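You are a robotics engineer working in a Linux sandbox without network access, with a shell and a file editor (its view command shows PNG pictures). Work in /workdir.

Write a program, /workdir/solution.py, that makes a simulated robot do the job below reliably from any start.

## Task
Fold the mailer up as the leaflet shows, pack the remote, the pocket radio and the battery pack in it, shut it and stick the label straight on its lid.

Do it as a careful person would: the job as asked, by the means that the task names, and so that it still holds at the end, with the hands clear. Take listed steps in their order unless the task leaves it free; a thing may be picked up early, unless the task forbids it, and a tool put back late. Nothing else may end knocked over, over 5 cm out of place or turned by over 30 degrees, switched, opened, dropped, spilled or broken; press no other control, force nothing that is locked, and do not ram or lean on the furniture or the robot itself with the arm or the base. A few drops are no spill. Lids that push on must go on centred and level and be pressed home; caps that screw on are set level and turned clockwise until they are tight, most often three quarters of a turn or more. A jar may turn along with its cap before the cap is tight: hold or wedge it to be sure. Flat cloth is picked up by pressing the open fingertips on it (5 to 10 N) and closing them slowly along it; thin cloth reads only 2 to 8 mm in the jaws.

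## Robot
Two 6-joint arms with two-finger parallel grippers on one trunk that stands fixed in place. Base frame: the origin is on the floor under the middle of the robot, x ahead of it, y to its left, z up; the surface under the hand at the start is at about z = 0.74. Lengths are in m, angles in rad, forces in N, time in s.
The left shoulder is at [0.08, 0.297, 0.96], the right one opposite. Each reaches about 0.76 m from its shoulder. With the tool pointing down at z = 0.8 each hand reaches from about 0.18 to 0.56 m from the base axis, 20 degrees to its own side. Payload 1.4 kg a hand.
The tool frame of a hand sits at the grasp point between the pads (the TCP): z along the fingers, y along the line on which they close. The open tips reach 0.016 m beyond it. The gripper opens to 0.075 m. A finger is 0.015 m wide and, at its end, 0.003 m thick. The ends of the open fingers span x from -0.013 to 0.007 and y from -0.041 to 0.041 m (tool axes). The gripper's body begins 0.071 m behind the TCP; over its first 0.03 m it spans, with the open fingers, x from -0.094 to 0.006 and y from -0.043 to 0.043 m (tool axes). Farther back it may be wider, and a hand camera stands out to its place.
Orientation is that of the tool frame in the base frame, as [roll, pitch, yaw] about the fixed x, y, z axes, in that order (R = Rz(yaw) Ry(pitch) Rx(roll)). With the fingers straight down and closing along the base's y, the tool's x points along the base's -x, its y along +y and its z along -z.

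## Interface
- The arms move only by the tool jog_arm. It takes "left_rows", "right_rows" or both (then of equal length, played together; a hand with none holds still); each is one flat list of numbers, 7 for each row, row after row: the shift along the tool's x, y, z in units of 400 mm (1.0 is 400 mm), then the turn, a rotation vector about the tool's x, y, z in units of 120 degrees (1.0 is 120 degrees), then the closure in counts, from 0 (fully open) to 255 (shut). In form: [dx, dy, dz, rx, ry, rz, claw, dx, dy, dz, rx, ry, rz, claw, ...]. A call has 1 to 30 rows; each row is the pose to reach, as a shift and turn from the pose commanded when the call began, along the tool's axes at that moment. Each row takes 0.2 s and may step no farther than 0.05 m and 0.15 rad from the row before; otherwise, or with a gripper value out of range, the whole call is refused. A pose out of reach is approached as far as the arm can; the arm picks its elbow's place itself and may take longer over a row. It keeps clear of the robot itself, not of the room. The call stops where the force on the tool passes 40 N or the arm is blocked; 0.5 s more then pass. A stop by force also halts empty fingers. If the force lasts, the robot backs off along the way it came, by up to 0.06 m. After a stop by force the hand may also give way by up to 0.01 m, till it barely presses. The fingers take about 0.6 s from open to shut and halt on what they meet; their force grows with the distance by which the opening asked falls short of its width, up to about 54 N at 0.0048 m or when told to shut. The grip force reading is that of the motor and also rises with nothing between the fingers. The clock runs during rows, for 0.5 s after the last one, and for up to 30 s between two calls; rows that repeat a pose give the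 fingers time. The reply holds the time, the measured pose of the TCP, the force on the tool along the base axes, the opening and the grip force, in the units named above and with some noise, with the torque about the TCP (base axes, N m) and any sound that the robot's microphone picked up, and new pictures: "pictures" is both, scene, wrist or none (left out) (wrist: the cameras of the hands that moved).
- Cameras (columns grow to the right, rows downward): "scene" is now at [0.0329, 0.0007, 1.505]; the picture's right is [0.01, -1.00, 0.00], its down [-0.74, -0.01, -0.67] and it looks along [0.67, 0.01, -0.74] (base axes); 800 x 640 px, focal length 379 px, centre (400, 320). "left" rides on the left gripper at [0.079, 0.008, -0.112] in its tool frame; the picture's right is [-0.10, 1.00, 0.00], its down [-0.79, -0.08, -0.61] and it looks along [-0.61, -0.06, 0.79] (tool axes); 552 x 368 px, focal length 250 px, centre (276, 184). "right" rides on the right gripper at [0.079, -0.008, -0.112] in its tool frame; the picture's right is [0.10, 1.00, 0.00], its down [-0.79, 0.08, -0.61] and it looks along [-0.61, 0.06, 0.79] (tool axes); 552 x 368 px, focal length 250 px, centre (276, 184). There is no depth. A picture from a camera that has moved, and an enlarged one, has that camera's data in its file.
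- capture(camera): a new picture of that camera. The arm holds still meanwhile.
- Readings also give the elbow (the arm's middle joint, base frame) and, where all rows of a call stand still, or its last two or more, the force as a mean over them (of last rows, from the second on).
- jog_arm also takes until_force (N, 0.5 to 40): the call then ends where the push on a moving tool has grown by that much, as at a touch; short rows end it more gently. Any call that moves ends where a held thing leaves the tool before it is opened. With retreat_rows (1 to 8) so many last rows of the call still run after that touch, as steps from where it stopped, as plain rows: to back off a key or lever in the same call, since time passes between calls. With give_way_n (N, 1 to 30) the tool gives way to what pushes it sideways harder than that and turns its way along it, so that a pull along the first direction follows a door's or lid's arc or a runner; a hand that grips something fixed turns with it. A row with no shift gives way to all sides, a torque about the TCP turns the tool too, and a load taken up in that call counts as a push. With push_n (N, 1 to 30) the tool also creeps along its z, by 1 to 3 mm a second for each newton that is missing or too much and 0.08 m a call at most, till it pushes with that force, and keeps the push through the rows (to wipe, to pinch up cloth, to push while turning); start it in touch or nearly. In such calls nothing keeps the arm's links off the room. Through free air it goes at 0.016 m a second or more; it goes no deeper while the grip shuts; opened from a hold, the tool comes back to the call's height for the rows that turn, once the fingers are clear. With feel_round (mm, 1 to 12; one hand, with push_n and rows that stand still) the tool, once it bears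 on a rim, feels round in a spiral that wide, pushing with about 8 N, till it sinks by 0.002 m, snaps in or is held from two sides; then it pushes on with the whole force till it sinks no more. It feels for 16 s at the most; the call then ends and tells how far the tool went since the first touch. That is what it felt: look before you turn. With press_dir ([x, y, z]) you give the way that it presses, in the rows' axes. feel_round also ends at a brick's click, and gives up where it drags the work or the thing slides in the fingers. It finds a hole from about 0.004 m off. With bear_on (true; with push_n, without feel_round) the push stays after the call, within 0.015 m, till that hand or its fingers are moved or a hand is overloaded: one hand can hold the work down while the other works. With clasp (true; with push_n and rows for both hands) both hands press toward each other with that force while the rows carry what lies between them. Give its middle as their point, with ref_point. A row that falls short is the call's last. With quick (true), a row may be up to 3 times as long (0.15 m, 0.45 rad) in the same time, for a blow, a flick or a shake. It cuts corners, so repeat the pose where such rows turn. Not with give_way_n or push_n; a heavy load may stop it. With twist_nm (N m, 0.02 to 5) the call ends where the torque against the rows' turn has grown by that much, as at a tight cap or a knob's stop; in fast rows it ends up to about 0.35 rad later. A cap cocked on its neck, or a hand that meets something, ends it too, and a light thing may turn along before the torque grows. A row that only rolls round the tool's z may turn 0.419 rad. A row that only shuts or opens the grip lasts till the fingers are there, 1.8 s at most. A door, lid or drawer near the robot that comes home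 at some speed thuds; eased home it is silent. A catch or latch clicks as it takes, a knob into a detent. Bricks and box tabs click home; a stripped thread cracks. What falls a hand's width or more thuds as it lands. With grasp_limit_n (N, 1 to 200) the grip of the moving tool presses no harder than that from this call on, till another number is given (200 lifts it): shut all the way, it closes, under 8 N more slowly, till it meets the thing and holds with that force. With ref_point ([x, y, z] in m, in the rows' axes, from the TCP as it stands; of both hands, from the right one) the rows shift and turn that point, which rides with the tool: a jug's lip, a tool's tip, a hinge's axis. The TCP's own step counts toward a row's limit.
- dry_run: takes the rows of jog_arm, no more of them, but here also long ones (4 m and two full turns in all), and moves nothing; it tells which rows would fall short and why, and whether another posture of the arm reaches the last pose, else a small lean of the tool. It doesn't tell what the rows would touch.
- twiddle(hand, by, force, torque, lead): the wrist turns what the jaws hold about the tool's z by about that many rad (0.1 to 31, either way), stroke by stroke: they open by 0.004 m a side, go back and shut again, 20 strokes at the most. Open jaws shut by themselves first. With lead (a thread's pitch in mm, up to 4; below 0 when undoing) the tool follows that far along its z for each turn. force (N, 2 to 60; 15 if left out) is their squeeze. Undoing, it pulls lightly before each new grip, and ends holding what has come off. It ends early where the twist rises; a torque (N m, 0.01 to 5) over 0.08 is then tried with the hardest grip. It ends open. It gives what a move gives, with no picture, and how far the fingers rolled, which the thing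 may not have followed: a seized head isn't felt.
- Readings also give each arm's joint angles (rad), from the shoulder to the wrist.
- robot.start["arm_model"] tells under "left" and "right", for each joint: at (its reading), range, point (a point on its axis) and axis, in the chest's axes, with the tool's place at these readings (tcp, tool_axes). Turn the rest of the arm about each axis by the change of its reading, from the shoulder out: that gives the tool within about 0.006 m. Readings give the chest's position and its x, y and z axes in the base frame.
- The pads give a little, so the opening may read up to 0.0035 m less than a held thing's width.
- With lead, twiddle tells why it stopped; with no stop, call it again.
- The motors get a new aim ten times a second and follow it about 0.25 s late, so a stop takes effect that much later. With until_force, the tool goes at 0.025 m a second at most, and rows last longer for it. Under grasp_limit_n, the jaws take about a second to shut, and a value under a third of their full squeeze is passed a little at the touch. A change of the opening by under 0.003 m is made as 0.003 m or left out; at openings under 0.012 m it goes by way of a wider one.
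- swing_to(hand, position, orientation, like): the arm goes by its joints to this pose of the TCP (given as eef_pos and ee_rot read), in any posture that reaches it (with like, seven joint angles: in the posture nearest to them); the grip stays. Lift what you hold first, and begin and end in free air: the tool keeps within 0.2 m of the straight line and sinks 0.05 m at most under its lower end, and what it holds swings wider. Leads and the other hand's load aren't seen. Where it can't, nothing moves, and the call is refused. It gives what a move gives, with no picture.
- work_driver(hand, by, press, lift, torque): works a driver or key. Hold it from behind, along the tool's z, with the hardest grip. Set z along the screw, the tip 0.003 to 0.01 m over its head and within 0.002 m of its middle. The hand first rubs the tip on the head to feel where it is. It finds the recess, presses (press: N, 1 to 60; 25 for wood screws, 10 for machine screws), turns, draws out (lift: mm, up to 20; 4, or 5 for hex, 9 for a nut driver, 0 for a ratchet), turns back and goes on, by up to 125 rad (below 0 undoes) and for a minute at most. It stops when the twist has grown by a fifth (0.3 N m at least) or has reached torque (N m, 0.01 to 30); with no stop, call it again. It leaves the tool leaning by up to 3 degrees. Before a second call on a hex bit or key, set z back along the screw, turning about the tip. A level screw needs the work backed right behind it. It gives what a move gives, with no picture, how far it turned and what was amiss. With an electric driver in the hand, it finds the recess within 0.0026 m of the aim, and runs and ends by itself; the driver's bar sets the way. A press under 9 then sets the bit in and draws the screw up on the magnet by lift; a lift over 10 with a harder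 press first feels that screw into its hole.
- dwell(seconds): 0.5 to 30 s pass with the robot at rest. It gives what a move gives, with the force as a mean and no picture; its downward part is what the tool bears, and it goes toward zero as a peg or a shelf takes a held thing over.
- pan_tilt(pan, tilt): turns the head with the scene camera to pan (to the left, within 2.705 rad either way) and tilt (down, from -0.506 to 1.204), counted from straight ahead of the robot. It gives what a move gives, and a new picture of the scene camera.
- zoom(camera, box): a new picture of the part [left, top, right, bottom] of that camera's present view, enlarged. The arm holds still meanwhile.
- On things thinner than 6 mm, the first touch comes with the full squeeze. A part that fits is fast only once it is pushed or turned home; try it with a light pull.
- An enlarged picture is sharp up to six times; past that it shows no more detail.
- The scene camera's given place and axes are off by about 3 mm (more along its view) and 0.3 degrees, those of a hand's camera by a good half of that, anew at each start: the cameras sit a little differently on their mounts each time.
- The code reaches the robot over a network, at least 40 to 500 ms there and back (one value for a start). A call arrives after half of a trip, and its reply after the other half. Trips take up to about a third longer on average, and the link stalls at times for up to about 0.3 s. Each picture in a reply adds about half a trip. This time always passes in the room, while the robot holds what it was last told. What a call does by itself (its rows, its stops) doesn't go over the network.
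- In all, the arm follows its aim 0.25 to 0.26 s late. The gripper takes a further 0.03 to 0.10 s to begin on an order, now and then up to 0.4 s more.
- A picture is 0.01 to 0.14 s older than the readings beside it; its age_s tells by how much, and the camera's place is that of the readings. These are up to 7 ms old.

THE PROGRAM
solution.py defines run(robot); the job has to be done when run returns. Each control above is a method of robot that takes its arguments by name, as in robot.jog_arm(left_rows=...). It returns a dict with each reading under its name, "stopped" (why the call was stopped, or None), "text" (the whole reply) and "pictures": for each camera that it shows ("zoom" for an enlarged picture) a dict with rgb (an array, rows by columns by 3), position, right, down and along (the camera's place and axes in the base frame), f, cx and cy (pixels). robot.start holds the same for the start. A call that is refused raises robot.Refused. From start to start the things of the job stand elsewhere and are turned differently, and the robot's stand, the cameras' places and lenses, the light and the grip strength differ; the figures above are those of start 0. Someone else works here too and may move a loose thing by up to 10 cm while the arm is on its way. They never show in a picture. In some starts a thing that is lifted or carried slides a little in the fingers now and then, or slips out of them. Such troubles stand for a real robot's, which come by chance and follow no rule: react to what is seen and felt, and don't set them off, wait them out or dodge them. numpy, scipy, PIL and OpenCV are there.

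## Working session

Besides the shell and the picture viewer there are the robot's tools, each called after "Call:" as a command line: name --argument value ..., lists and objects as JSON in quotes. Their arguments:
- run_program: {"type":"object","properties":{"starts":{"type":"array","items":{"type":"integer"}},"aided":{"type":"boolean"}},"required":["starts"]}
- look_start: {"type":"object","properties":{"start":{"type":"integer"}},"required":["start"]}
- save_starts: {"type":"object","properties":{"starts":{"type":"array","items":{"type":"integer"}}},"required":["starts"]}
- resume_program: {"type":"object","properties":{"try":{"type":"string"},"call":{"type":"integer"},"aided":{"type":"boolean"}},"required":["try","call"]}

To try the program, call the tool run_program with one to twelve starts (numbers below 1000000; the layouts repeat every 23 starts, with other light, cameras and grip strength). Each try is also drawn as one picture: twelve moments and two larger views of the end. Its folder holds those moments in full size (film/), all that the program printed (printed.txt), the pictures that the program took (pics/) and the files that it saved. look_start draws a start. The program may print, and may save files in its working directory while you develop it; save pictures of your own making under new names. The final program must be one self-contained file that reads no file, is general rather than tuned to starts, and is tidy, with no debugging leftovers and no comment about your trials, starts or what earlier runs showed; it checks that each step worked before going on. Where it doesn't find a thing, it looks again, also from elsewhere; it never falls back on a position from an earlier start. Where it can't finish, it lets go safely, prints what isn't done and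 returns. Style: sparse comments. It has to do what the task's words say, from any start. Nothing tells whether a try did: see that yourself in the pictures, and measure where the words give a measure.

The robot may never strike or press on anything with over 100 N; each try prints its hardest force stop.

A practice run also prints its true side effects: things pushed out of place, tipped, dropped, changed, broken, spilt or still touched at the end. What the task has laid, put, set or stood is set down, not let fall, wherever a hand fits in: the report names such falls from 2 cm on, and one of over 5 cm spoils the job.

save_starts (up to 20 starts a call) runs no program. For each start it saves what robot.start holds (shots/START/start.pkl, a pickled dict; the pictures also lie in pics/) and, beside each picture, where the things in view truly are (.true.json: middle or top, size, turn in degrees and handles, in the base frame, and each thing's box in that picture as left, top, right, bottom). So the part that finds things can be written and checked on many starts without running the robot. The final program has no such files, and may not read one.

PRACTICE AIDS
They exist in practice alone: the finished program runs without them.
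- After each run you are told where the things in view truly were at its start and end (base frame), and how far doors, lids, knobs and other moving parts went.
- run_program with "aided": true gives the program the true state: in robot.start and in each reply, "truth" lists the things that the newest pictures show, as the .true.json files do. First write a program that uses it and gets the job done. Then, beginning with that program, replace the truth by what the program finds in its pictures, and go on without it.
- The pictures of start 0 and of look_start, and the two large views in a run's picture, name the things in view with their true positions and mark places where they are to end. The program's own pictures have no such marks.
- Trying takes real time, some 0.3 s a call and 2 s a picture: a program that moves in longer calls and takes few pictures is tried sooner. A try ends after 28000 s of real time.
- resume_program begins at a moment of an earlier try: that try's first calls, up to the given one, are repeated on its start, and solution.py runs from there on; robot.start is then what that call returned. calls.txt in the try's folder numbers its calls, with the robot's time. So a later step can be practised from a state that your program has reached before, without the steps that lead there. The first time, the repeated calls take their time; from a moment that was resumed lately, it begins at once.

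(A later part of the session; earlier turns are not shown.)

```bash
cd /workdir; cat src/d_see.py src/d_track.py
```

```text
# ---------------------------------------------------------------- seeing
SIZES = {'remote': vec(0.135, 0.04, 0.016), 'radio': vec(0.092, 0.054, 0.018), 'battery pack': vec(0.048, 0.046, 0.016), 'label': vec(0.076, 0.114, 0)}


def tints(view):
    """Brownness, log brightness, and a brownness that blurs evenly across edges."""
    if not hasattr(view, 'tints'):
        im = cv2.GaussianBlur(view.rgb.astype(np.float32), (0, 0), 0.8)
        total = im.sum(2) + 20
        warm = im[..., 0] - im[..., 2]
        view.tints = warm / total, np.log(total), warm / np.percentile(total[::4, ::4], 85)
    return view.tints


def table_tint(views):
    """Brownness and brightness of the table, the bluest thing in these pictures."""
    brown, light = (np.array([tints(v)[k][::4, ::4] for v in views]) for k in (0, 1))
    blue = brown < np.percentile(brown, 15)
    blue = brown < np.median(brown[blue]) + 0.03
    return np.median(brown[blue]), np.median(light[blue])


def looks_like(view, name):
    """For each pixel, from -1 to 1, how much it has the colour of this thing."""
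    def above(value, level, width):
        return np.clip((value - level) / width, -1, 1)
    brown, light, _ = tints(view)
    r, g, b = cv2.split(cv2.GaussianBlur(view.rgb.astype(np.float32), (0, 0), 0.8))
    red, green = (r - g) / np.exp(light), (g - np.maximum(r, b)) / np.exp(light)
    brown, light = brown - view.table[0], light - view.table[1]
    grey = np.minimum(above(brown, 0.042, 0.015), -above(brown, 0.18, 0.03))
    pale = np.minimum(grey, above(light, 0.35, 0.12))
    if name == 'table':
        return -np.maximum(above(brown, 0.05, 0.015), above(light, 0.5, 0.1))
    if name == 'card':
        return np.minimum(above(brown, 0.165, 0.04), -above(red, 0.2, 0.03))
    if name == 'label':
        return pale
    own = {'remote': np.minimum(np.minimum(grey, -above(light, -0.15, 0.12)), -above(green, 0.04, 0.02)),
           'radio': above(red, 0.17, 0.04), 'battery pack': above(green, 0.04, 0.025)}[name]
    return np.maximum(own, np.minimum(pale, 0.2))


def fill_hull(image, view, points, value):
    points = points[apply(inv(view.T), points)[:, 2] > 0.015]
    if len(points) > 2:
        cv2.fillConvexPoly(image, cv2.convexHull(np.round(4 * view.project(points).clip(-7000, 7000)).astype(np.int32)), value, shift=2)


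def robot_mask(view, arms, grow=5):
    """Where the arms and hands lie in a picture."""
    mask = np.zeros((view.h, view.w), np.uint8)
    ball = np.array([unit(p) for p in np.array(np.meshgrid(*[[-1, 0, 1]] * 3)).reshape(3, -1).T if p.any()])
    for arm in arms:
        T = arm.now
        joints = apply(arm.stand(arm.error), arm.chain.frames(arm.q + arm.error[6:])[1])
        hulls = [apply(T, h) for h in hand_hulls(arm.gap)]
        if np.linalg.norm(view.T[:3, 3] - apply(T, arm.camera[:3, 3])) < 0.03:
            hulls = hulls[:5]
        else:
            hulls += [np.vstack([joints[i] + r * ball, joints[j] + r * ball])
                      for i, j, r in ((1, 2, 0.055), (2, 3, 0.06), (3, 4, 0.055), (4, 5, 0.055))]
        for hull in hulls:
            fill_hull(mask, view, hull, 1)
    return cv2.dilate(mask, np.ones((2 * grow + 1,) * 2, np.uint8)).astype(np.float32)


def flat_outline():
    P, N = (np.vstack([r[i][r[2]] for r in RIMS.values()]) for i in (0, 1))
    keep = ~np.any([inside(p[3], (P + 0.006 * N)[:, :2]) for p in PANELS.values()], 0) & (abs(P[:, 0]) < 0.238)
    P, N = list(P[keep]), list(N[keep])
    for sx in (-1, 1):
        for y in (-0.053, -0.010, 0.0, 0.010, 0.053):
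            P, N = P + [vec(sx * 0.2386, y, 0)], N + [vec(sx, 0, 0)]
    return np.array(P), np.array(N)


FLAT = flat_outline()


def edge_search(view, image, uv, n, reach, mask):
    """Strongest fall of `image` along each normal: its offset and its strength."""
    s = np.arange(-reach, reach + 0.1, 0.5)
    U = uv[:, None] + n[:, None] * s[:, None]
    g = view.sample(image, U - n[:, None]) - view.sample(image, U + n[:, None])
    g *= (view.sample(mask, U) < 0.01) & (U > 3).all(-1) & (U < [view.w - 4, view.h - 4]).all(-1)
    g *= (view.sample(mask, uv[:, None]) < 0.01) & (uv > 3).all(1)[:, None] & (uv < [view.w - 4, view.h - 4]).all(1)[:, None]
    best = g.max(1)
    w = np.maximum(g - 0.5 * best[:, None], 0) * (abs(s - s[g.argmax(1)][:, None]) < 2.1) + 1e-9
    return (w * s).sum(1) / w.sum(1), best


def image_normals(view, P, along, out, T=None):
    uv = view.project(P, T)
    t = view.project(P + 0.001 * along, T) - uv
    n = np.c_[t[:, 1], -t[:, 0]] / (np.linalg.norm(t, axis=1)[:, None] + 1e-9)
    return uv, n * np.where(((view.project(P + 0.001 * out, T) - uv) * n).sum(1) < 0, -1, 1)[:, None]


def camera_from_blank(view, B, mask, reaches, doubt):
    """The camera's pose that fits the flat blank's outline; also its covariance and the share that fits."""
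    P, N = apply(B, FLAT[0] + [0, 0, CARD]), FLAT[1] @ B[:3, :3].T
    T = view.T
    for reach in reaches:
        E = P - np.outer(((T[:3, 3] - P) * N).sum(1) > 0, UP * CARD / 4)
        uv, n = image_normals(view, E, np.cross(UP, N), N, T)
        offset, strength = edge_search(view, tints(view)[2], uv, n, reach, mask)
        ok = (strength > 0.03) & (apply(inv(T), E)[:, 2] > 0.03)
        if ok.sum() < 30:
            return T, np.eye(6), 0.0
        E, goal, n = E[ok], (uv + n * offset[:, None])[ok], n[ok]

        def misfit(x):
            moved = T @ pose(rot(x[:3]), x[3:6])
            D = inv(view.T) @ moved
            return np.r_[((view.project(E, moved) - goal) * n).sum(1) + x[6],
                         rotvec(D[:3, :3]) / doubt[0], D[:3, 3] / doubt[1], x[6] / 0.15]
        fit = least_squares(misfit, np.zeros(7), loss='cauchy', f_scale=max(0.7, reach / 6), max_nfev=15)
        T = T @ pose(rot(fit.x[:3]), fit.x[3:6])
    return T, np.linalg.inv(fit.jac.T @ fit.jac)[:6, :6], np.mean(abs(fit.fun[:-7]) < 1.2)


class Plan:
    """A picture resampled on a level plane; rows run along the base's x, columns along its y."""

    def __init__(self, view, z, step, low=(0, -0.85), high=(0.95, 0.85)):
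        self.view, self.z, self.step, self.low = view, z, step, vec(*low)
        x, y = np.meshgrid(*[np.arange(a, b, step) for a, b in zip(low, high)], indexing='ij')
        P = np.stack([x, y, np.full_like(x, z)], -1)
        self.uv = np.where(apply(inv(view.T), P)[..., 2:] > 0.02, view.project(P), -9).clip(-9, 9999).astype(np.float32)

    def of(self, image):
        return cv2.remap(image.astype(np.float32), self.uv[..., 0], self.uv[..., 1], cv2.INTER_LINEAR)

    def place(self, cells):
        return np.asarray(cells)[..., ::-1] * self.step + self.low

    def cells(self, P):
        return (self.view.on_plane(self.view.project(P), self.z)[..., :2] - self.low)[..., ::-1] / self.step

    def match(self, score, outlines, yaws, ring):
        """Where and how turned a shape fits best, and how well (1 at best)."""
        half = int((np.linalg.norm(np.vstack(outlines), axis=1).max() + ring) / self.step) + 2
        score = cv2.copyMakeBorder(score, half, half, half, half, cv2.BORDER_CONSTANT, value=0)
        best = (-1, None)
        for yaw in yaws:
            shape = np.zeros((2 * half + 1,) * 2, np.uint8)
            for outline in outlines:
                cv2.fillPoly(shape, [np.round((outline @ rot([0, 0, yaw])[:2, :2].T)[:, ::-1] / self.step + half).astype(np.int32)], 1)
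            template = (2.0 * shape - cv2.dilate(shape, self.disc(2 * ring))).astype(np.float32)
            _, value, _, cell = cv2.minMaxLoc(cv2.matchTemplate(score, template, cv2.TM_CCORR))
            best = max(best, (value / abs(template).sum(), flat_pose(*self.place(cell), yaw)), key=lambda b: b[0])
        return best

    def disc(self, size):
        return cv2.getStructuringElement(cv2.MORPH_ELLIPSE, (int(size / self.step) // 2 * 2 + 1,) * 2)


def flat_pose(x, y, yaw):
    return pose(rot([0, 0, yaw]), (x, y, TABLE))


def yaw_of(T):
    return np.arctan2(T[1, 0], T[0, 0])


def find_blank(view, mask):
    """Rough pose of the flat blank, by matching its shape with the brown in the picture."""
    plan = Plan(view, TABLE, 0.004)
    fit, B = plan.match(plan.of(looks_like(view, 'card') * (1 - mask)), [p[3] for p in PANELS.values()], rad(np.arange(0, 360, 3)), 0.016)
    return B if fit > 0.4 else None


def find_table(view, mask):
    """The lowest and the highest x and y of the table top."""
    plan = Plan(view, TABLE, 0.003)
    blue = cv2.morphologyEx((plan.of(looks_like(view, 'table') * (1 - mask)) > 0).astype(np.uint8), cv2.MORPH_OPEN, plan.disc(0.02))
    blue[:round(0.2 / plan.step)] = 0
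    rows, columns = (np.flatnonzero(blue.sum(k) * plan.step > 0.15) for k in (1, 0))
    return plan.place([columns[0], rows[0]]), plan.place([columns[-1], rows[-1]])


def find_leaflet(view):
    """A block that covers the leaflet, which stands at the back of the table."""
    plan = Plan(view, TABLE, 0.003, low=(0.62, -0.5), high=(1, 0.5))
    white = (plan.of(looks_like(view, 'label')) > 0).astype(np.uint8)
    outlines = cv2.findContours(cv2.morphologyEx(white, cv2.MORPH_OPEN, plan.disc(0.012)), cv2.RETR_EXTERNAL, cv2.CHAIN_APPROX_SIMPLE)[0]
    hull = plan.place(cv2.convexHull(max(outlines, key=cv2.contourArea))[:, 0]) if outlines else np.zeros((1, 2))
    if np.ptp(hull[:, 1]) < 0.25:
        return None
    a, b = min(zip(hull, np.roll(hull, 1, 0)), key=lambda e: e[0][0] + e[1][0] - 5 * min(abs(e[0][1] - e[1][1]), 0.2))
    T = flat_pose(*(a + b) / 2, wrap(np.arctan2(*(b - a)[::-1]) - np.pi / 2, np.pi))
    across = apply(inv(T), np.c_[hull, hull[:, 0]])[:, 1]
    return T @ pose(p=(0.1, (across.max() + across.min()) / 2, 0.15)), vec(0.1, np.ptp(across) / 2, 0.15)


def climb(score, x, steps, halvings):
    """Pattern search for the highest score."""
    best, moves = score(x), np.vstack([np.diag(steps), -np.diag(steps)])
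    for _ in range(halvings):
        for _ in range(12):
            values = [score(x + m) for m in moves]
            if max(values) <= best:
                break
            best, x = max(values), x + moves[np.argmax(values)]
        moves = moves / 2
    return x


def block_corners(size):
    return np.array([(x / 2, y / 2, z) for z in (1, 0) for x, y in ((-1, -1), (1, -1), (1, 1), (-1, 1))]) * size


def find_thing(view, mask, name, low, high, shun=(), z=TABLE):
    """Pose of the middle of the thing's underside, or None; it is sought between low and high, off the blocks to shun."""
    size = SIZES[name]
    points, evidence = block_corners(size), looks_like(view, name)
    for T, half in shun:
        fill_hull(evidence, view, apply(T, block_corners(2 * half) - half[2] * UP), -1)

    def resampled(step, low, high):
        plan = Plan(view, z + size[2] / 2, step, low, high)
        seen = plan.of(1 - mask)
        return plan, cv2.morphologyEx(plan.of(np.where(mask, -1, evidence)), cv2.MORPH_CLOSE, plan.disc(0.011)) * seen, seen

    def placed(x):
        return shifted(flat_pose(*x), (z - TABLE) * UP)

    def outline(x):
        shape = np.zeros(score.shape, np.uint8)
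        return cv2.fillConvexPoly(shape, cv2.convexHull(np.round(16 * plan.cells(apply(placed(x), points))).astype(np.int32)), 1, shift=4)

    def covered(x):
        shape = outline(x)
        return cv2.mean(score, shape)[0] * cv2.countNonZero(shape)
    plan, score, _ = resampled(0.002, low, high)
    T = plan.match(score, [points[:4, :2]], rad(np.arange(0, 180, 6)), 0.012)[1]
    plan, score, seen = resampled(0.0005, T[:2, 3] - 0.09, T[:2, 3] + 0.09)
    score = cv2.GaussianBlur(score, (0, 0), 4)
    x = climb(covered, np.r_[T[:2, 3], yaw_of(T)], (0.002, 0.002, 0.04), 4)
    shape = outline(x)
    ring = cv2.dilate(shape, plan.disc(0.024)) - shape
    within, around = (cv2.mean(score, m)[0] / (cv2.mean(seen, m)[0] + 0.01) for m in (shape, ring))
    return placed(x) if cv2.mean(seen, shape)[0] > 0.35 and within > 0.35 and around < -0.3 else None


def find_fingertips(arm, views):
    """Where the open fingertips show in a hand camera, from pictures with different backgrounds."""
    bright = np.percentile([v.rgb.astype(np.float32).sum(2) for v in views], 75, axis=0).astype(np.float32)
    found = []
    for s in (-1, 1):
        point = vec(0.006, s * (arm.gap / 2 + 0.001), 0.0145)
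        grid = np.stack(np.meshgrid(np.arange(-12, 12, 0.2), np.arange(-9, 12, 0.2)), -1) + views[0].project(point, arm.mount)
        patch = views[0].sample(bright, grid)
        dark = patch < (np.percentile(patch[-15:], 10) + np.median(patch[:10])) / 2
        _, labels = cv2.connectedComponents(dark.astype(np.uint8))
        finger = labels == np.bincount(labels[-1][dark[-1]], minlength=1).argmax()
        top = np.argmax(finger.sum(1) >= 8)
        if 0 < top < 90:
            found.append((point, vec(grid[top:top + 5][finger[top:top + 5], 0].mean(), grid[top, 0, 1])))
    return [(point, (uv - views[0].c) / views[0].f) for point, uv in found]


# ---------------------------------------------------------------- following the mailer's folds
FOLDS = list(PANELS)[1:]
FLUTED = 0.06
RIM_POINTS, RIM_NORMALS, RIM_IS_CUT = (np.concatenate([r[i] for r in RIMS.values()]) for i in range(3))
RIM_PANEL = np.concatenate([[k] * len(r[0]) for k, r in enumerate(RIMS.values())])
PLATES = [np.array([(*p, z) for p in panel[3] for z in (0, CARD)]) for panel in PANELS.values()]


def hangs_on(name, fold):
    return name is not None and (name == fold or hangs_on(PANELS[name][0], fold))


CARRIES = np.array([[hangs_on(name, fold) for fold in FOLDS] for name in PANELS])
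LEVER = np.array([np.linalg.norm(np.cross(RIM_POINTS[CARRIES[RIM_PANEL, k]] - PANELS[n][1], PANELS[n][2]), axis=1).max() for k, n in enumerate(FOLDS)])


class Tracker:
    """Fits the mailer to one picture, by its outline and by the flutes that show in its cut edges.

    A state is the mailer's x, y and yaw, followed by the angle of each fold in rad."""

    def __init__(self, view, mask, middle):
        self.view, self.mask = view, mask
        self.scale = view.f / np.linalg.norm(middle - view.T[:3, 3])
        self.colour = looks_like(view, 'card')
        self.card = self.colour * (1 - mask)
        light = cv2.GaussianBlur(tints(view)[1], (0, 0), 0.0003 * self.scale)
        a, b = (cv2.Sobel(light, cv2.CV_32F, *d) * self.scale / 8000 for d in ((1, 0), (0, 1)))
        aa, bb, ab = (cv2.GaussianBlur(m, (0, 0), 0.0013 * self.scale) for m in (a * a, b * b, a * b))
        self.flutes = np.sqrt(np.maximum((aa + bb) / 2 - np.hypot((aa - bb) / 2, ab), 0)) * (cv2.blur(self.colour, (5, 5)) > -0.3)

    def frames(self, x):
        return np.array(list(panel_frames(flat_pose(*x[:3]), dict(zip(FOLDS, np.degrees(x[3:])))).values()))

    def shape(self, F):
        shape = np.zeros(self.card.shape, np.uint8)
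        for T, plate in zip(F, PLATES):
            cv2.fillConvexPoly(shape, cv2.convexHull(np.round(8 * self.view.project(apply(T, plate))).astype(np.int32)), 1, shift=3)
        return shape

    def rims(self, F):
        """Middles of the rims, their outward normals and the panels' normals."""
        R = F[RIM_PANEL, :3, :3]
        return np.einsum('nij,nj->ni', R, RIM_POINTS + CARD / 2 * UP) + F[RIM_PANEL, :3, 3], np.einsum('nij,nj->ni', R, RIM_NORMALS), R[:, :, 2]

    def in_view(self, uv):
        return (self.view.sample(self.mask, uv[:, None])[:, 0] < 0.01) & (uv > 4).all(1) & (uv < [self.view.w - 5, self.view.h - 5]).all(1)

    def open_cuts(self, F, P, N):
        """Which rim points lie on cut edges that face the camera and are not hidden."""
        eye = self.view.T[:3, 3]
        rays = P - eye
        rays /= np.linalg.norm(rays, axis=1)[:, None]
        index = np.flatnonzero(RIM_IS_CUT & ((N * rays).sum(1) < -0.45) & self.in_view(self.view.project(P)))
        for k, (T, panel) in enumerate(zip(F, PANELS.values())):
            start, along = (P[index] - T[:3, 3]) @ T[:3, :3], rays[index] @ T[:3, :3]
            back = (start[:, 2] - CARD / 2) / (along[:, 2] + 1e-9)
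            hit = start[:, :2] - back[:, None] * along[:, :2]
            index = index[~((back > 0.003) & (RIM_PANEL[index] != k) & (hit > panel[3].min(0)).all(1) & (hit < panel[3].max(0)).all(1))]
        return index

    def score(self, x):
        """How well a state fits, in square millimetres of the picture."""
        F = self.frames(x)
        shape = self.shape(F)
        P, N, _ = self.rims(F)
        uv = self.view.project(P[self.open_cuts(F, P, N)])
        flutes = (np.minimum(self.view.sample(self.flutes, uv[:, None]) / FLUTED, 1) - 0.4).sum() if len(uv) else 0
        return cv2.mean(self.card, shape)[0] * cv2.countNonZero(shape) * (1000 / self.scale) ** 2 + 50 * flutes

    def locate(self, x, reach, turns):
        """Shift and turn the whole mailer to where its outline fits best."""
        k = 0.003 * self.scale
        pad, best = int(reach / 0.003), (-np.inf, x)
        card = cv2.copyMakeBorder(cv2.resize(self.card, None, fx=1 / k, fy=1 / k, interpolation=cv2.INTER_AREA), *[pad] * 4, cv2.BORDER_CONSTANT, value=0)
        distance = np.hypot(*np.mgrid[-pad:pad + 1, -pad:pad + 1])
        middle = self.view.project(vec(*x[:2], TABLE + 0.03))
        for turn in turns:
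            y = x + np.r_[0, 0, turn, 0 * x[3:]]
            shape = cv2.resize(self.shape(self.frames(y)).astype(np.float32), None, fx=1 / k, fy=1 / k, interpolation=cv2.INTER_AREA)
            _, value, _, cell = cv2.minMaxLoc(cv2.matchTemplate(card, shape, cv2.TM_CCORR) - 4 * distance - 100 * abs(turn))
            y[:2] = self.view.on_plane(middle + k * (np.array(cell) - pad), TABLE + 0.03)[:2]
            best = max(best, (value, y), key=lambda b: b[0])
        return best[1]

    def scan(self, x, prior, spread):
        """Try each fold in turn over the angles that it may have."""
        for k in np.flatnonzero(spread[3:] * LEVER > 0.003) + 3:
            step = 0.004 / LEVER[k - 3]
            count = min(int(3 * spread[k] / step), 20)
            tries = np.repeat([x], 2 * count + 2, 0)
            tries[1:, k] = prior[k] + np.linspace(-3, 3, 2 * count + 1) * spread[k]
            x = max(tries, key=lambda y: self.score(y) - 25 * ((y[k] - prior[k]) / spread[k]) ** 2)
        return x

    def measure(self, x, reach):
        """For rim points: how far the picture's edge lies off (mm), whether one was found, and how they move with the state."""
        view, F = self.view, self.frames(x)
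        P, N, U = self.rims(F)
        shape, along, rays = self.shape(F), np.cross(U, N), P - view.T[:3, 3]
        across = np.cross(along, rays)
        across /= np.linalg.norm(across, axis=1)[:, None]
        uv, n = image_normals(view, P, along, across)
        half = CARD / 2 * np.where(RIM_IS_CUT, abs((across * U).sum(1)), 0.8)[:, None] * self.scale
        steps = np.arange(-reach, reach + 1e-6, 0.0004) * self.scale
        found = []
        for s in (-1, 1):
            beyond, within = (view.sample(shape, (uv + s * n * (half + d * self.scale))[:, None])[:, 0] for d in (0.0015, -0.0015))
            i = np.flatnonzero((beyond == 0) & (within == 1) & self.in_view(uv))
            if len(i):
                offset, strength = edge_search(view, self.colour, (uv + s * n * half)[i], s * n[i], reach * self.scale, self.mask)
                found.append((i, s * offset, strength > 0.7))
        i = self.open_cuts(F, P, N)
        if len(i):
            profile = view.sample(self.flutes, uv[i, None] + n[i, None] * steps[:, None]) * (1 - 0.3 * (steps / steps[-1]) ** 2)
            peak = profile.argmax(1)
            found.append((i, steps[peak], (profile.max(1) > 0.6 * FLUTED) & (peak > 0) & (peak < len(steps) - 1)))
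        i, offset, seen = (np.concatenate(part) for part in zip(*found)) if found else (np.zeros(0, int),) * 3
        pivots, axes = (np.array([T[:3] @ np.r_[PANELS[name][k], k == 1] for T, name in zip(F[1:], FOLDS)]) for k in (1, 2))
        turning = np.einsum('nkj,nj->nk', np.cross(axes, P[i, None] - pivots), across[i]) * CARRIES[RIM_PANEL[i]]
        J = np.c_[across[i, :2], np.cross(P[i] - F[0, :3, 3], across[i])[:, 2], turning]
        return 1000 * offset / self.scale, seen.astype(bool), 1000 * J

    def refine(self, x, prior, spread, reaches):
        """The fitted state, its uncertainty, and the share of the edges in view that fit it."""
        for reach in reaches:
            offset, seen, J = self.measure(x, reach)
            step = np.zeros(len(x))
            for _ in range(4):
                weight = seen / (1 + ((offset - J @ step) / (350 * reach)) ** 2) / 4
                H = J.T * weight @ J + np.diag(spread ** -2.0)
                step = np.linalg.solve(H, J.T @ (weight * offset) + (prior - x) / spread ** 2)
            x = x + step
        return x, np.sqrt(np.diag(np.linalg.inv(H))), np.sum(seen & (abs(offset - J @ step) < 1.6)) / (len(seen) + 10)

    def fit(self, prior, spread, reach=0.03, turns=(0, -0.05, 0.05)):
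        """The best of several tries, from different first guesses."""
        def guesses():
            located = self.locate(prior, reach, turns)
            yield located
            yield prior
            yield self.locate(self.scan(located, prior, spread), reach, turns)
            for d in ((0.01, 0), (-0.01, 0), (0, 0.01), (0, -0.01)):
                yield located + np.r_[d, 0 * prior[2:]]
        best = (-np.inf,)
        for k, x in enumerate(guesses()):
            for reaches in ((0.008, 0.006, 0.004), (0.005, 0.004, 0.003, 0.003)):
                x, doubt, share = self.refine(self.scan(x, prior, spread), prior, spread, reaches)
            best = max(best, (self.score(x) - 25 * np.sum(((x - prior) / spread) ** 2), x, doubt, share), key=lambda b: b[0])
            if best[3] > (0.88, 0.82, 0.75)[min(k, 2)]:
                break
        return best[1:]
```

```bash
cd /workdir; cat src/e_survey.py src/f_plan.py src/f_slide.py
```

```text
# ---------------------------------------------------------------- getting ready
FEEDER = vec(0.12, 0.118, 0.075)


def rest_pose(arm):
    return tool_at(vec(0.2, arm.side * (0.47 if arm.side > 0 else 0.42), 0.98), -UP, vec(-1, -0.8 * arm.side, 0))


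def corners(B, angles):
    F = panel_frames(B, angles)
    return np.vstack([apply(F[n], np.c_[p[3], np.zeros(len(p[3]))]) for n, p in PANELS.items()])


def azimuth_from(arm, point):
    d = point - arm.chain.point[0]
    return np.degrees(np.arctan2(d[1], d[0]))


class Job:
    def __init__(self, robot):
        self.bot = Robot(robot)
        self.left, self.right = self.bot.arms
        self.B, self.angles, self.locked, self.holder = None, dict.fromkeys(FOLDS, 0.0), set(), None
        self.things, self.places = {}, {}

    def at(self, x, y, z):
        """A point given in mm in the mailer's frame."""
        return apply(self.B, vec(x, y, z) / 1000)

    def way(self, *d):
        """A vector given along the mailer's axes."""
        return self.B[:3, :3] @ vec(*d)

    def on(self, panel, x, y, z, **angles):
        """Where a point of the flat blank is now, or at the given angles; in mm in the mailer's frame."""
        return apply(panel_frames(np.eye(4), {**self.angles, **angles})[panel], vec(x, y, z) / 1000) * 1000

    def normal(self, panel, **angles):
        return panel_frames(self.B, {**self.angles, **angles})[panel][:3, 2]

    def half_width(self, s):
        return 105 if self.angles.get('outer' + 'LR'[s > 0], 0) > 30 else 238

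    def tool(self, tip, azimuth, tilt, roll=0.0):
        """Tool pose in the mailer's frame; at roll 0 the camera trails under the hand, at 90 it is on its left."""
        T = tool_at(vec(*tip) / 1000, heading(azimuth, tilt), heading(azimuth, tilt - 90))
        return self.B @ T @ pose(rot([0, 0, rad(roll)]))

    def tip_of(self, arm):
        return apply(inv(self.B), arm.tip) * 1000

    def park(self, *arms):
        self.bot.travel({a: rest_pose(a) for a in arms or self.bot.arms})

    def survey(self):
        """Find the blank, and level the head camera on it."""
        bot = self.bot
        self.park()
        for target in (vec(0.44, 0, TABLE), vec(0.44, 0.25, TABLE), vec(0.44, -0.25, TABLE)):
            view = bot.turn_head(target)
            view.table = bot.table = table_tint([view])
            B = find_blank(view, robot_mask(view, bot.arms))
            if B is None:
                continue
            view = bot.overview(corners(B, {}))
            mask = robot_mask(view, bot.arms, 15)
            T, _, share = camera_from_blank(view, B, mask, (40, 25, 15, 8, 4, 3), (0.1, 0.1))
            if share > 0.6:
                seen = view.T @ inv(T) @ B
                self.B = flat_pose(*view.on_plane(view.project(seen[:3, 3]), TABLE)[:2], yaw_of(seen))
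                bot.head_fix = self.B @ inv(seen)
                print('blank', self.B[:3, 3], np.degrees(yaw_of(self.B)), 'fix', seen[:3, 3] - self.B[:3, 3], np.degrees(rotvec(bot.head_fix[:3, :3])), share)
                return
        raise Trouble('the flat mailer was not found')

    def sight(self, arm, view, reaches, doubt):
        T, cov, share = camera_from_blank(view, self.B, robot_mask(view, self.bot.arms, 8), reaches, doubt)
        if share > 0.75:
            cov = cov + np.diag([0.002 ** 2] * 3 + [0.0005 ** 2] * 3)
            return arm.q, T, np.linalg.cholesky(np.linalg.inv(cov)).T

    def learn_arm(self, arm):
        """Look at the blank from several postures and fit the arm's errors."""
        bot, views = self.bot, []
        middle = apply(self.B, [0, 0.05, 0]) * 0.5 + vec(0.4, 0, TABLE) * 0.5
        for dx, dy, z, tilt, swing, roll in ((-0.04, 0.10, 0.95, 0, 0, 0), (0.02, 0.02, 0.90, 15, 15, 50), (0.03, -0.06, 0.87, 30, 0, 85),
                                             (-0.08, -0.04, 0.85, 10, -25, 30), (-0.09, 0.08, 0.86, 10, -30, -40),
                                             (0.0, 0.05, 0.85, 25, 10, -85), (0.06, 0.11, 0.88, 20, -20, -45), (-0.02, 0.0, 0.92, 12, 20, 0)):
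            tip = vec(middle[0] + dx, middle[1] + arm.side * dy, z)
            azimuth = azimuth_from(arm, tip)
            reach = np.linalg.norm((tip - arm.chain.point[0])[:2])
            out = heading(azimuth, 90)
            along = rot(out * rad(swing * arm.side)) @ heading(azimuth, max(tilt, 250 * (reach - 0.44)))
            T = tool_at(tip, along, -out) @ pose(rot([0, 0, rad(roll * arm.side)]))
            T = arm.true(arm.joints_for(T, arm.chain.at, 0.08)[0])
            view = bot.hand_view(arm, bot.travel({arm: (T, OPEN)}, pictures='wrist'))
            views.append(view)
            sight = self.sight(arm, view, (36, 28, 20, 12, 8, 5, 3) if len(arm.sights) < 2 else (12, 8, 5, 3), (0.2, 0.03))
            if sight:
                arm.sights.append(sight)
                arm.calibrate()
        arm.fingertips, arm.table = find_fingertips(arm, views), table_tint(views)
        misfit = arm.calibrate()
        print(arm.hand, len(arm.sights), len(arm.fingertips), 'rms', misfit.std(), 'base', arm.error[:6] * 1e3, np.degrees(arm.error[6:]), 'cam', (inv(arm.mount) @ arm.camera)[:3, 3] * 1e3)
        if len(arm.sights) < 4:
            raise Trouble(f'the {arm.hand} hand camera did not see the mailer')

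    def measure_room(self):
        """The table's edges, the wall at its right end, and the leaflet."""
        view = self.bot.overview()
        self.low, self.high = find_table(view, robot_mask(view, self.bot.arms))
        self.things['wall'] = pose(p=(0.5, self.low[1] - 1.01, 1)), vec(1, 1, 1)
        self.things['leaflet'] = find_leaflet(view) or (pose(p=(1.78, 0, 1)), vec(1, 1, 1))

    def get_ready(self):
        self.survey()
        self.measure_room()
        for name in ('label', *PACKING):
            self.search(name)
        for arm in self.bot.arms:
            self.learn_arm(arm)
            self.park(arm)

    def note(self, name, F):
        """Keep a thing's place, and the block that the hands must avoid."""
        if name == 'label':
            F = F @ pose(rot([0, 0, np.pi * (F[0, 1] < 0)]))
            self.things['feeder'] = F @ pose(p=(0, 0.027, -FEEDER[2] / 2)), FEEDER / 2
        else:
            self.things[name] = F @ pose(p=SIZES[name] * UP / 2), SIZES[name] / 2
        self.places[name] = F
        return F

    def spot(self, view, name, near=None, z=None):
        """Find a thing in a picture: anywhere on the table, or near a place."""
        low, high = self.low, np.minimum(self.high, [0.85, 1])
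        if near is not None:
            low, high = np.maximum(low, near[:2] - 0.17), np.minimum(high, near[:2] + 0.17)
        shun = [self.things[n] for n in ('leaflet', 'feeder')[:1 + (name != 'label')] if n in self.things and self.things[n][1][0] < 0.5]
        z = z or TABLE + FEEDER[2] * (name == 'label')
        return find_thing(view, robot_mask(view, self.bot.arms, 6), name, low, high, shun, z)

    def free_view(self):
        for arm in self.bot.arms:
            if arm is not self.holder and apart(arm.now, rest_pose(arm))[0] > 0.05:
                go(self, arm, rest_pose(arm))

    def search(self, name):
        """Look for a thing from above; failing that with the hands away, and then by a hand camera."""
        bot, arm = self.bot, self.right if name == 'label' else self.left
        middle = vec(0.48, 0.3 * arm.side, TABLE)

        def views():
            half = middle + block_corners(vec(0.5, 0.7, 0))
            yield bot.overview(half, 0)
            self.free_view()
            yield bot.overview(half, 0)
            yield bot.overview()
            for dy in (0, 0.15, -0.15):
                go(self, arm, tool_at(middle + vec(-0.1, dy, 0.22), heading(0, 50), UP), OPEN)
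                yield bot.hand_view(arm)
        for view in views():
            F = self.spot(view, name)
            if F is not None:
                return self.note(name, F)
        raise Trouble(f'the {name} was not found')

    def look(self, **expected):
        """Fit the mailer anew. The folds named have just been worked on and should be near the angles given."""
        bot = self.bot
        self.angles.update(expected)
        prior = np.r_[self.B[:2, 3], yaw_of(self.B), rad([self.angles[n] for n in FOLDS])]
        spread = np.r_[0.02, 0.02, 0.1, rad([0.5 if n in self.locked else 14 if n in expected else 6 if abs(self.angles[n]) > 8 or n == 'lid' else 2 for n in FOLDS])]
        for attempt, (margin, reach, turns) in enumerate(((0.1, 0.03, 1), (0.1, 0.05, 3), (0.45, 0.13, 12))):
            if attempt:
                self.free_view()
                spread = spread * np.r_[2, 2, 2, [1.5] * len(FOLDS)]
            view = bot.overview(corners(self.B, self.angles), margin)
            x, doubt, share = Tracker(view, robot_mask(view, bot.arms, 4), self.at(0, 0, 40)).fit(prior, spread, reach, 0.05 * np.arange(-turns, turns + 1))
            doubt = dict(zip(['x', 'y', 'yaw'] + FOLDS, doubt))
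            clear = max(doubt['x'], doubt['y']) < 0.0015 and all(doubt[n] < rad(4) for n in expected if n[:3] not in ('top', 'inn'))
            if share > (0.72, 0.65, 0.55)[attempt] and (clear or attempt):
                break
        else:
            raise Trouble('the mailer is not seen as it should be')
        self.B, self.angles = flat_pose(*x[:3]), dict(zip(FOLDS, np.degrees(x[3:])))
        audit(self, view, prior, expected, share, attempt)


# ---------------------------------------------------------------- finding room for the hands
def other(job, arm):
    return job.right if arm is job.left else job.left


def blocks(job, angles=None, skip=()):
    return FIXED + [block for name, block in job.things.items() if name not in skip] + panel_blocks(job.B, {**job.angles, **(angles or {})}, skip)


def choose(job, arm, stroke, ranges, states=None, gap=0.0, avoid=None, name='', skip=(), least=-0.03):
    """The arguments of `stroke`, out of all in `ranges`, whose poses are in reach and have most room.

    The first value of each range is the one liked best. `states` gives the panels' angles at each pose."""
    index = np.array(list(np.ndindex(*map(len, ranges))))
    options = [[r[i] for r, i in zip(ranges, row)] for row in index]
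    q, miss = arm.joints_for(np.array([stroke(*o) for o in options]), arm.chain.at)
    slack = arm.slack(q).min(1)
    ok = np.flatnonzero((miss.max(1) < 0.001) & (slack > 0.03))
    if not len(ok):
        raise Trouble(f'the {arm.hand} arm cannot reach {name}')
    balls = arm.balls(q[ok], gap)
    room = np.min([(gap_to_blocks(balls[:, k], blocks(job, state, skip)) - ROOM).min(1)
                   for k, state in enumerate(states or [None] * q.shape[1])], 0)
    if avoid is not None:
        room = np.minimum(room, [gap_to_balls(b, avoid).min() - 0.012 for b in balls])
    score = np.minimum(room, 0) * 3 + np.minimum(room, 0.012) + 0.02 * np.minimum(slack[ok], 0.3) - 0.0007 * index[ok].sum(1)
    best = score.argmax()
    explain(job, name, arm, options[ok[best]], room[best], slack[ok[best]], balls[best], states, skip, avoid)
    if room[best] < least:
        raise Trouble(f'the {arm.hand} hand has no room at {name}')
    return options[ok[best]], balls[best]


def go(job, arm, T, claw=None, **options):
    """Take a hand to a pose by a way that is clear of everything."""
    goal, miss = arm.joints_for(T, arm.chain.at)
    job.bot.note_miss(arm, miss, -1)
    claw = arm.claw if claw is None else claw
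    near, beside = blocks(job), other(job, arm)
    beside = beside.balls(beside.q, beside.gap)
    gaps = [gap_for(arm.claw), gap_for(claw)]

    def clearance(balls):
        return np.minimum(gap_to_blocks(balls, near), gap_to_balls(balls, beside))
    ends = np.array([arm.aim_q, goal])
    at_ends = [arm.balls(q, g) for q, g in zip(ends, gaps)]
    at_ends = [(b[:, :3], clearance(b)) for b in at_ends]

    def judge(vias):
        route = np.concatenate([np.broadcast_to(ends[0], (len(vias), 1, 6)), vias, np.broadcast_to(goal, (len(vias), 1, 6))], 1)
        Q = np.concatenate([np.linspace(route[:, k], route[:, k + 1], n, axis=1)[:, 1:] for k, n in enumerate((8, 17, 8))], 1)
        lack = 0
        for part, gap in [(slice(0, 16), gaps[0]), (slice(7, None), gaps[1])] if gaps[0] != gaps[1] else [(slice(None), gaps[0])]:
            balls = arm.balls(Q[:, part], gap)
            P = balls[..., :3]
            wanted = np.minimum(0.022, np.minimum(*[c - 0.002 + 0.15 * np.linalg.norm(P - p, axis=-1) for p, c in at_ends]))
            stride = np.linalg.norm(np.gradient(P, axis=1), axis=-1)
            lack = np.maximum(lack, (wanted + np.maximum(stride / 2 - 0.012, 0) - clearance(balls)).max((1, 2)))
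        return lack, abs(np.diff(route, axis=1)).max(2).sum(1)
    raised = [arm.joints_for(np.array([shifted(arm.true(q), h * UP) for q in ends]), ends, 0.1)[0] for h in (0.03, 0.06, 0.1, 0.16)]
    vias = np.array([np.linspace(*ends, 6)[[1, 4]]] + raised + [[a[0], b[1]] for a in raised for b in raised])
    dice = np.random.default_rng(0)
    for spread in (0.3, 0.2, 0.3, 0.12, 0.2, 0.08, 0.05, 0):
        lack, length = judge(vias)
        order = np.argsort(lack + 0.002 * length)
        if lack[order[0]] < 0.002 or not spread:
            break
        best = vias[order[:4]]
        vias = np.concatenate([best, np.repeat(best, 20, 0) + dice.normal(0, spread, (80, 2, 6)) * [0.6, 0.6, 0.8, 1, 1, 1]])
        vias = np.clip(vias, arm.chain.range[:, 0] + 0.05, arm.chain.range[:, 1] - 0.05)
    if lack[order[0]] > 0.003:
        print('  go', arm.hand, 'lack %.0f' % (lack[order[0]] * 1e3), 'ends', [round(c.min() * 1e3) for _, c in at_ends])
    if lack[order[0]] > 0.02:
        raise Trouble(f'the {arm.hand} hand found no clear way')
    a, b = vias[order[0]]
    return job.bot.glide({arm: [(a, arm.claw), ((a + b) / 2, claw), (b, claw), (goal, claw)]}, **options)


def go_both(job, goals):
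    """Take the hands to their (pose, claw), the one first whose goal is free."""
    def room(arm):
        T, claw = goals[arm]
        beside = other(job, arm)
        return gap_to_balls(arm.balls(arm.joints_for(T, arm.chain.at)[0], gap_for(claw)), beside.balls(beside.q, beside.gap)).min()
    order = sorted(goals, key=room, reverse=True)
    if room(order[0]) < 0.01:
        go(job, other(job, order[0]), rest_pose(other(job, order[0])))
    for arm in order:
        go(job, arm, *goals[arm])


# ---------------------------------------------------------------- laying the blank straight
WORK_X, WORK_YAW = 0.39, -np.pi / 2


def outline_gap(B, obstacles, points=FLAT[0][::4]):
    """For points on the blank's outline, the gap to the nearest obstacle."""
    P = apply(B, points) + 0.004 * UP
    return gap_to_blocks(np.c_[P, np.zeros(len(P))], obstacles)


def work_place(job):
    """Where the blank is folded: square before the robot, as far left as the feeder asks."""
    for y in np.arange(0.0, 0.2, 0.01):
        B = flat_pose(WORK_X, y, WORK_YAW)
        if outline_gap(B, [job.things['feeder']]).min() > 0.045:
            break
    return B


def slide_route(job, goal):
    """Poses of the blank from here to the goal that keep clear of what must stay in place."""
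    obstacles = FIXED[1:] + [job.things[n] for n in ('feeder', 'leaflet') if n in job.things]
    turn = wrap(yaw_of(goal) - yaw_of(job.B))
    n = int(max(abs(turn) / rad(8), apart(job.B, goal)[0] / 0.03)) + 2
    straight, yaws = np.linspace(job.B[:2, 3], goal[:2, 3], n + 1), yaw_of(job.B) + np.linspace(0, turn, n + 1)

    def poses(x):
        return [flat_pose(*p, yaw) for p, yaw in zip(straight + np.pad(x.reshape(-1, 2), ((1, 1), (0, 0))), yaws)]

    def misfit(x):
        lack = [np.linalg.norm(np.maximum(0.025 - outline_gap(B, obstacles), 0)) for B in poses(x)[1:-1]]
        return np.r_[lack, 0.5 * np.diff(np.pad(x.reshape(-1, 2), ((1, 1), (0, 0))), axis=0).ravel()]
    return poses(least_squares(misfit, np.zeros(2 * n - 2), max_nfev=15).x)


def pointing(arm, tip):
    """A pose that points down at the tip, leaning as the arm's reach asks."""
    azimuth, reach = azimuth_from(arm, tip), np.linalg.norm((tip - arm.chain.point[0])[:2])
    tilt = max(0.0, 250 * (reach - 0.43))
    return tool_at(tip, heading(azimuth, tilt), heading(azimuth, tilt - 90))


def slide_grips(job, route):
    """Two points of the blank by which the hands can take it farthest along the route, and how far."""
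    grid = np.stack(np.meshgrid(np.arange(-0.22, 0.23, 0.02), np.arange(-0.1, 0.3, 0.02)), -1).reshape(-1, 2)
    grid = grid[np.any([inside(p[3], grid) for p in PANELS.values()], 0)]
    grid = np.c_[grid, np.zeros(len(grid))]
    grid = grid[np.linalg.norm(grid[:, None] - FLAT[0], axis=2).min(1) > 0.024]
    P = np.array([apply(B, grid) for B in route])
    free = gap_to_blocks(np.concatenate([P + 0.07 * UP, np.full(P.shape[:2] + (1,), 0.075)], 2), [job.things['feeder']]) > 0
    reach = [np.linalg.norm((P - a.chain.point[0])[..., :2], axis=2) for a in job.bot.arms]
    good = [free & (r < 0.52) & (P[..., 0] > 0.3) & (a.side * P[..., 1] > -0.06) for a, r in zip(job.bot.arms, reach)]
    steps = np.cumprod(good[0][:, :, None] & good[1][:, None] & (P[:, :, None, 1] - P[:, None, :, 1] > 0.17), 0).sum(0)
    span = np.minimum(np.linalg.norm(grid[:, None] - grid, axis=2), 0.34)
    i, j = np.unravel_index(np.argmax(steps + 10 * span - 10 * (reach[0].max(0)[:, None] + reach[1].max(0)).clip(0.86)), steps.shape)
    if steps[i, j] < 2:
        raise Trouble('the hands cannot slide the mailer')
    return dict(zip(job.bot.arms, grid[[i, j]] + CARD * UP)), route[:steps[i, j]]


def slide_blank(job, goal):
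    """Both hands press lightly on the blank and take it to the goal, stroke by stroke."""
    bot = job.bot
    for _ in range(9):
        distance, turn = apart(job.B, goal)
        if distance < 0.01 and turn < rad(3):
            return
        grips, route = slide_grips(job, slide_route(job, goal))
        print('slide', {a.hand: g for a, g in grips.items()}, len(route), route[-1][:2, 3], np.degrees(yaw_of(route[-1])))
        ways = {a: np.array([apply(B, g) for B in route]) for a, g in grips.items()}

        def press(arm, tip, force, along=vec(0, 0, 0)):
            return arm.pressing(pointing(arm, tip), force * (0.5 * along - UP))
        go_both(job, {a: (pointing(a, P[0] + 0.025 * UP), SHUT) for a, P in ways.items()})
        bot.move({a: [press(a, P[0] + 0.005 * UP, 0), press(a, P[0], 6)] for a, P in ways.items()}, speed=0.08)
        for a in ways: say(job, a, 'down')
        bot.move({a: [press(a, p, 6, d / (np.linalg.norm(d) + 0.001)) for p, d in zip(P, np.diff(P, axis=0, prepend=[2 * P[0] - P[1]]))]
                  for a, P in ways.items()}, speed=0.08)
        for a in ways: say(job, a, 'slid'); print('   lag', (ways[a][-1] - a.tip) * 1e3)
        bot.move({a: [press(a, a.tip, 1), pointing(a, a.tip + 0.03 * UP)] for a in ways})
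        job.B = route[-1]
        job.look()
    raise Trouble('the mailer could not be laid straight')
```

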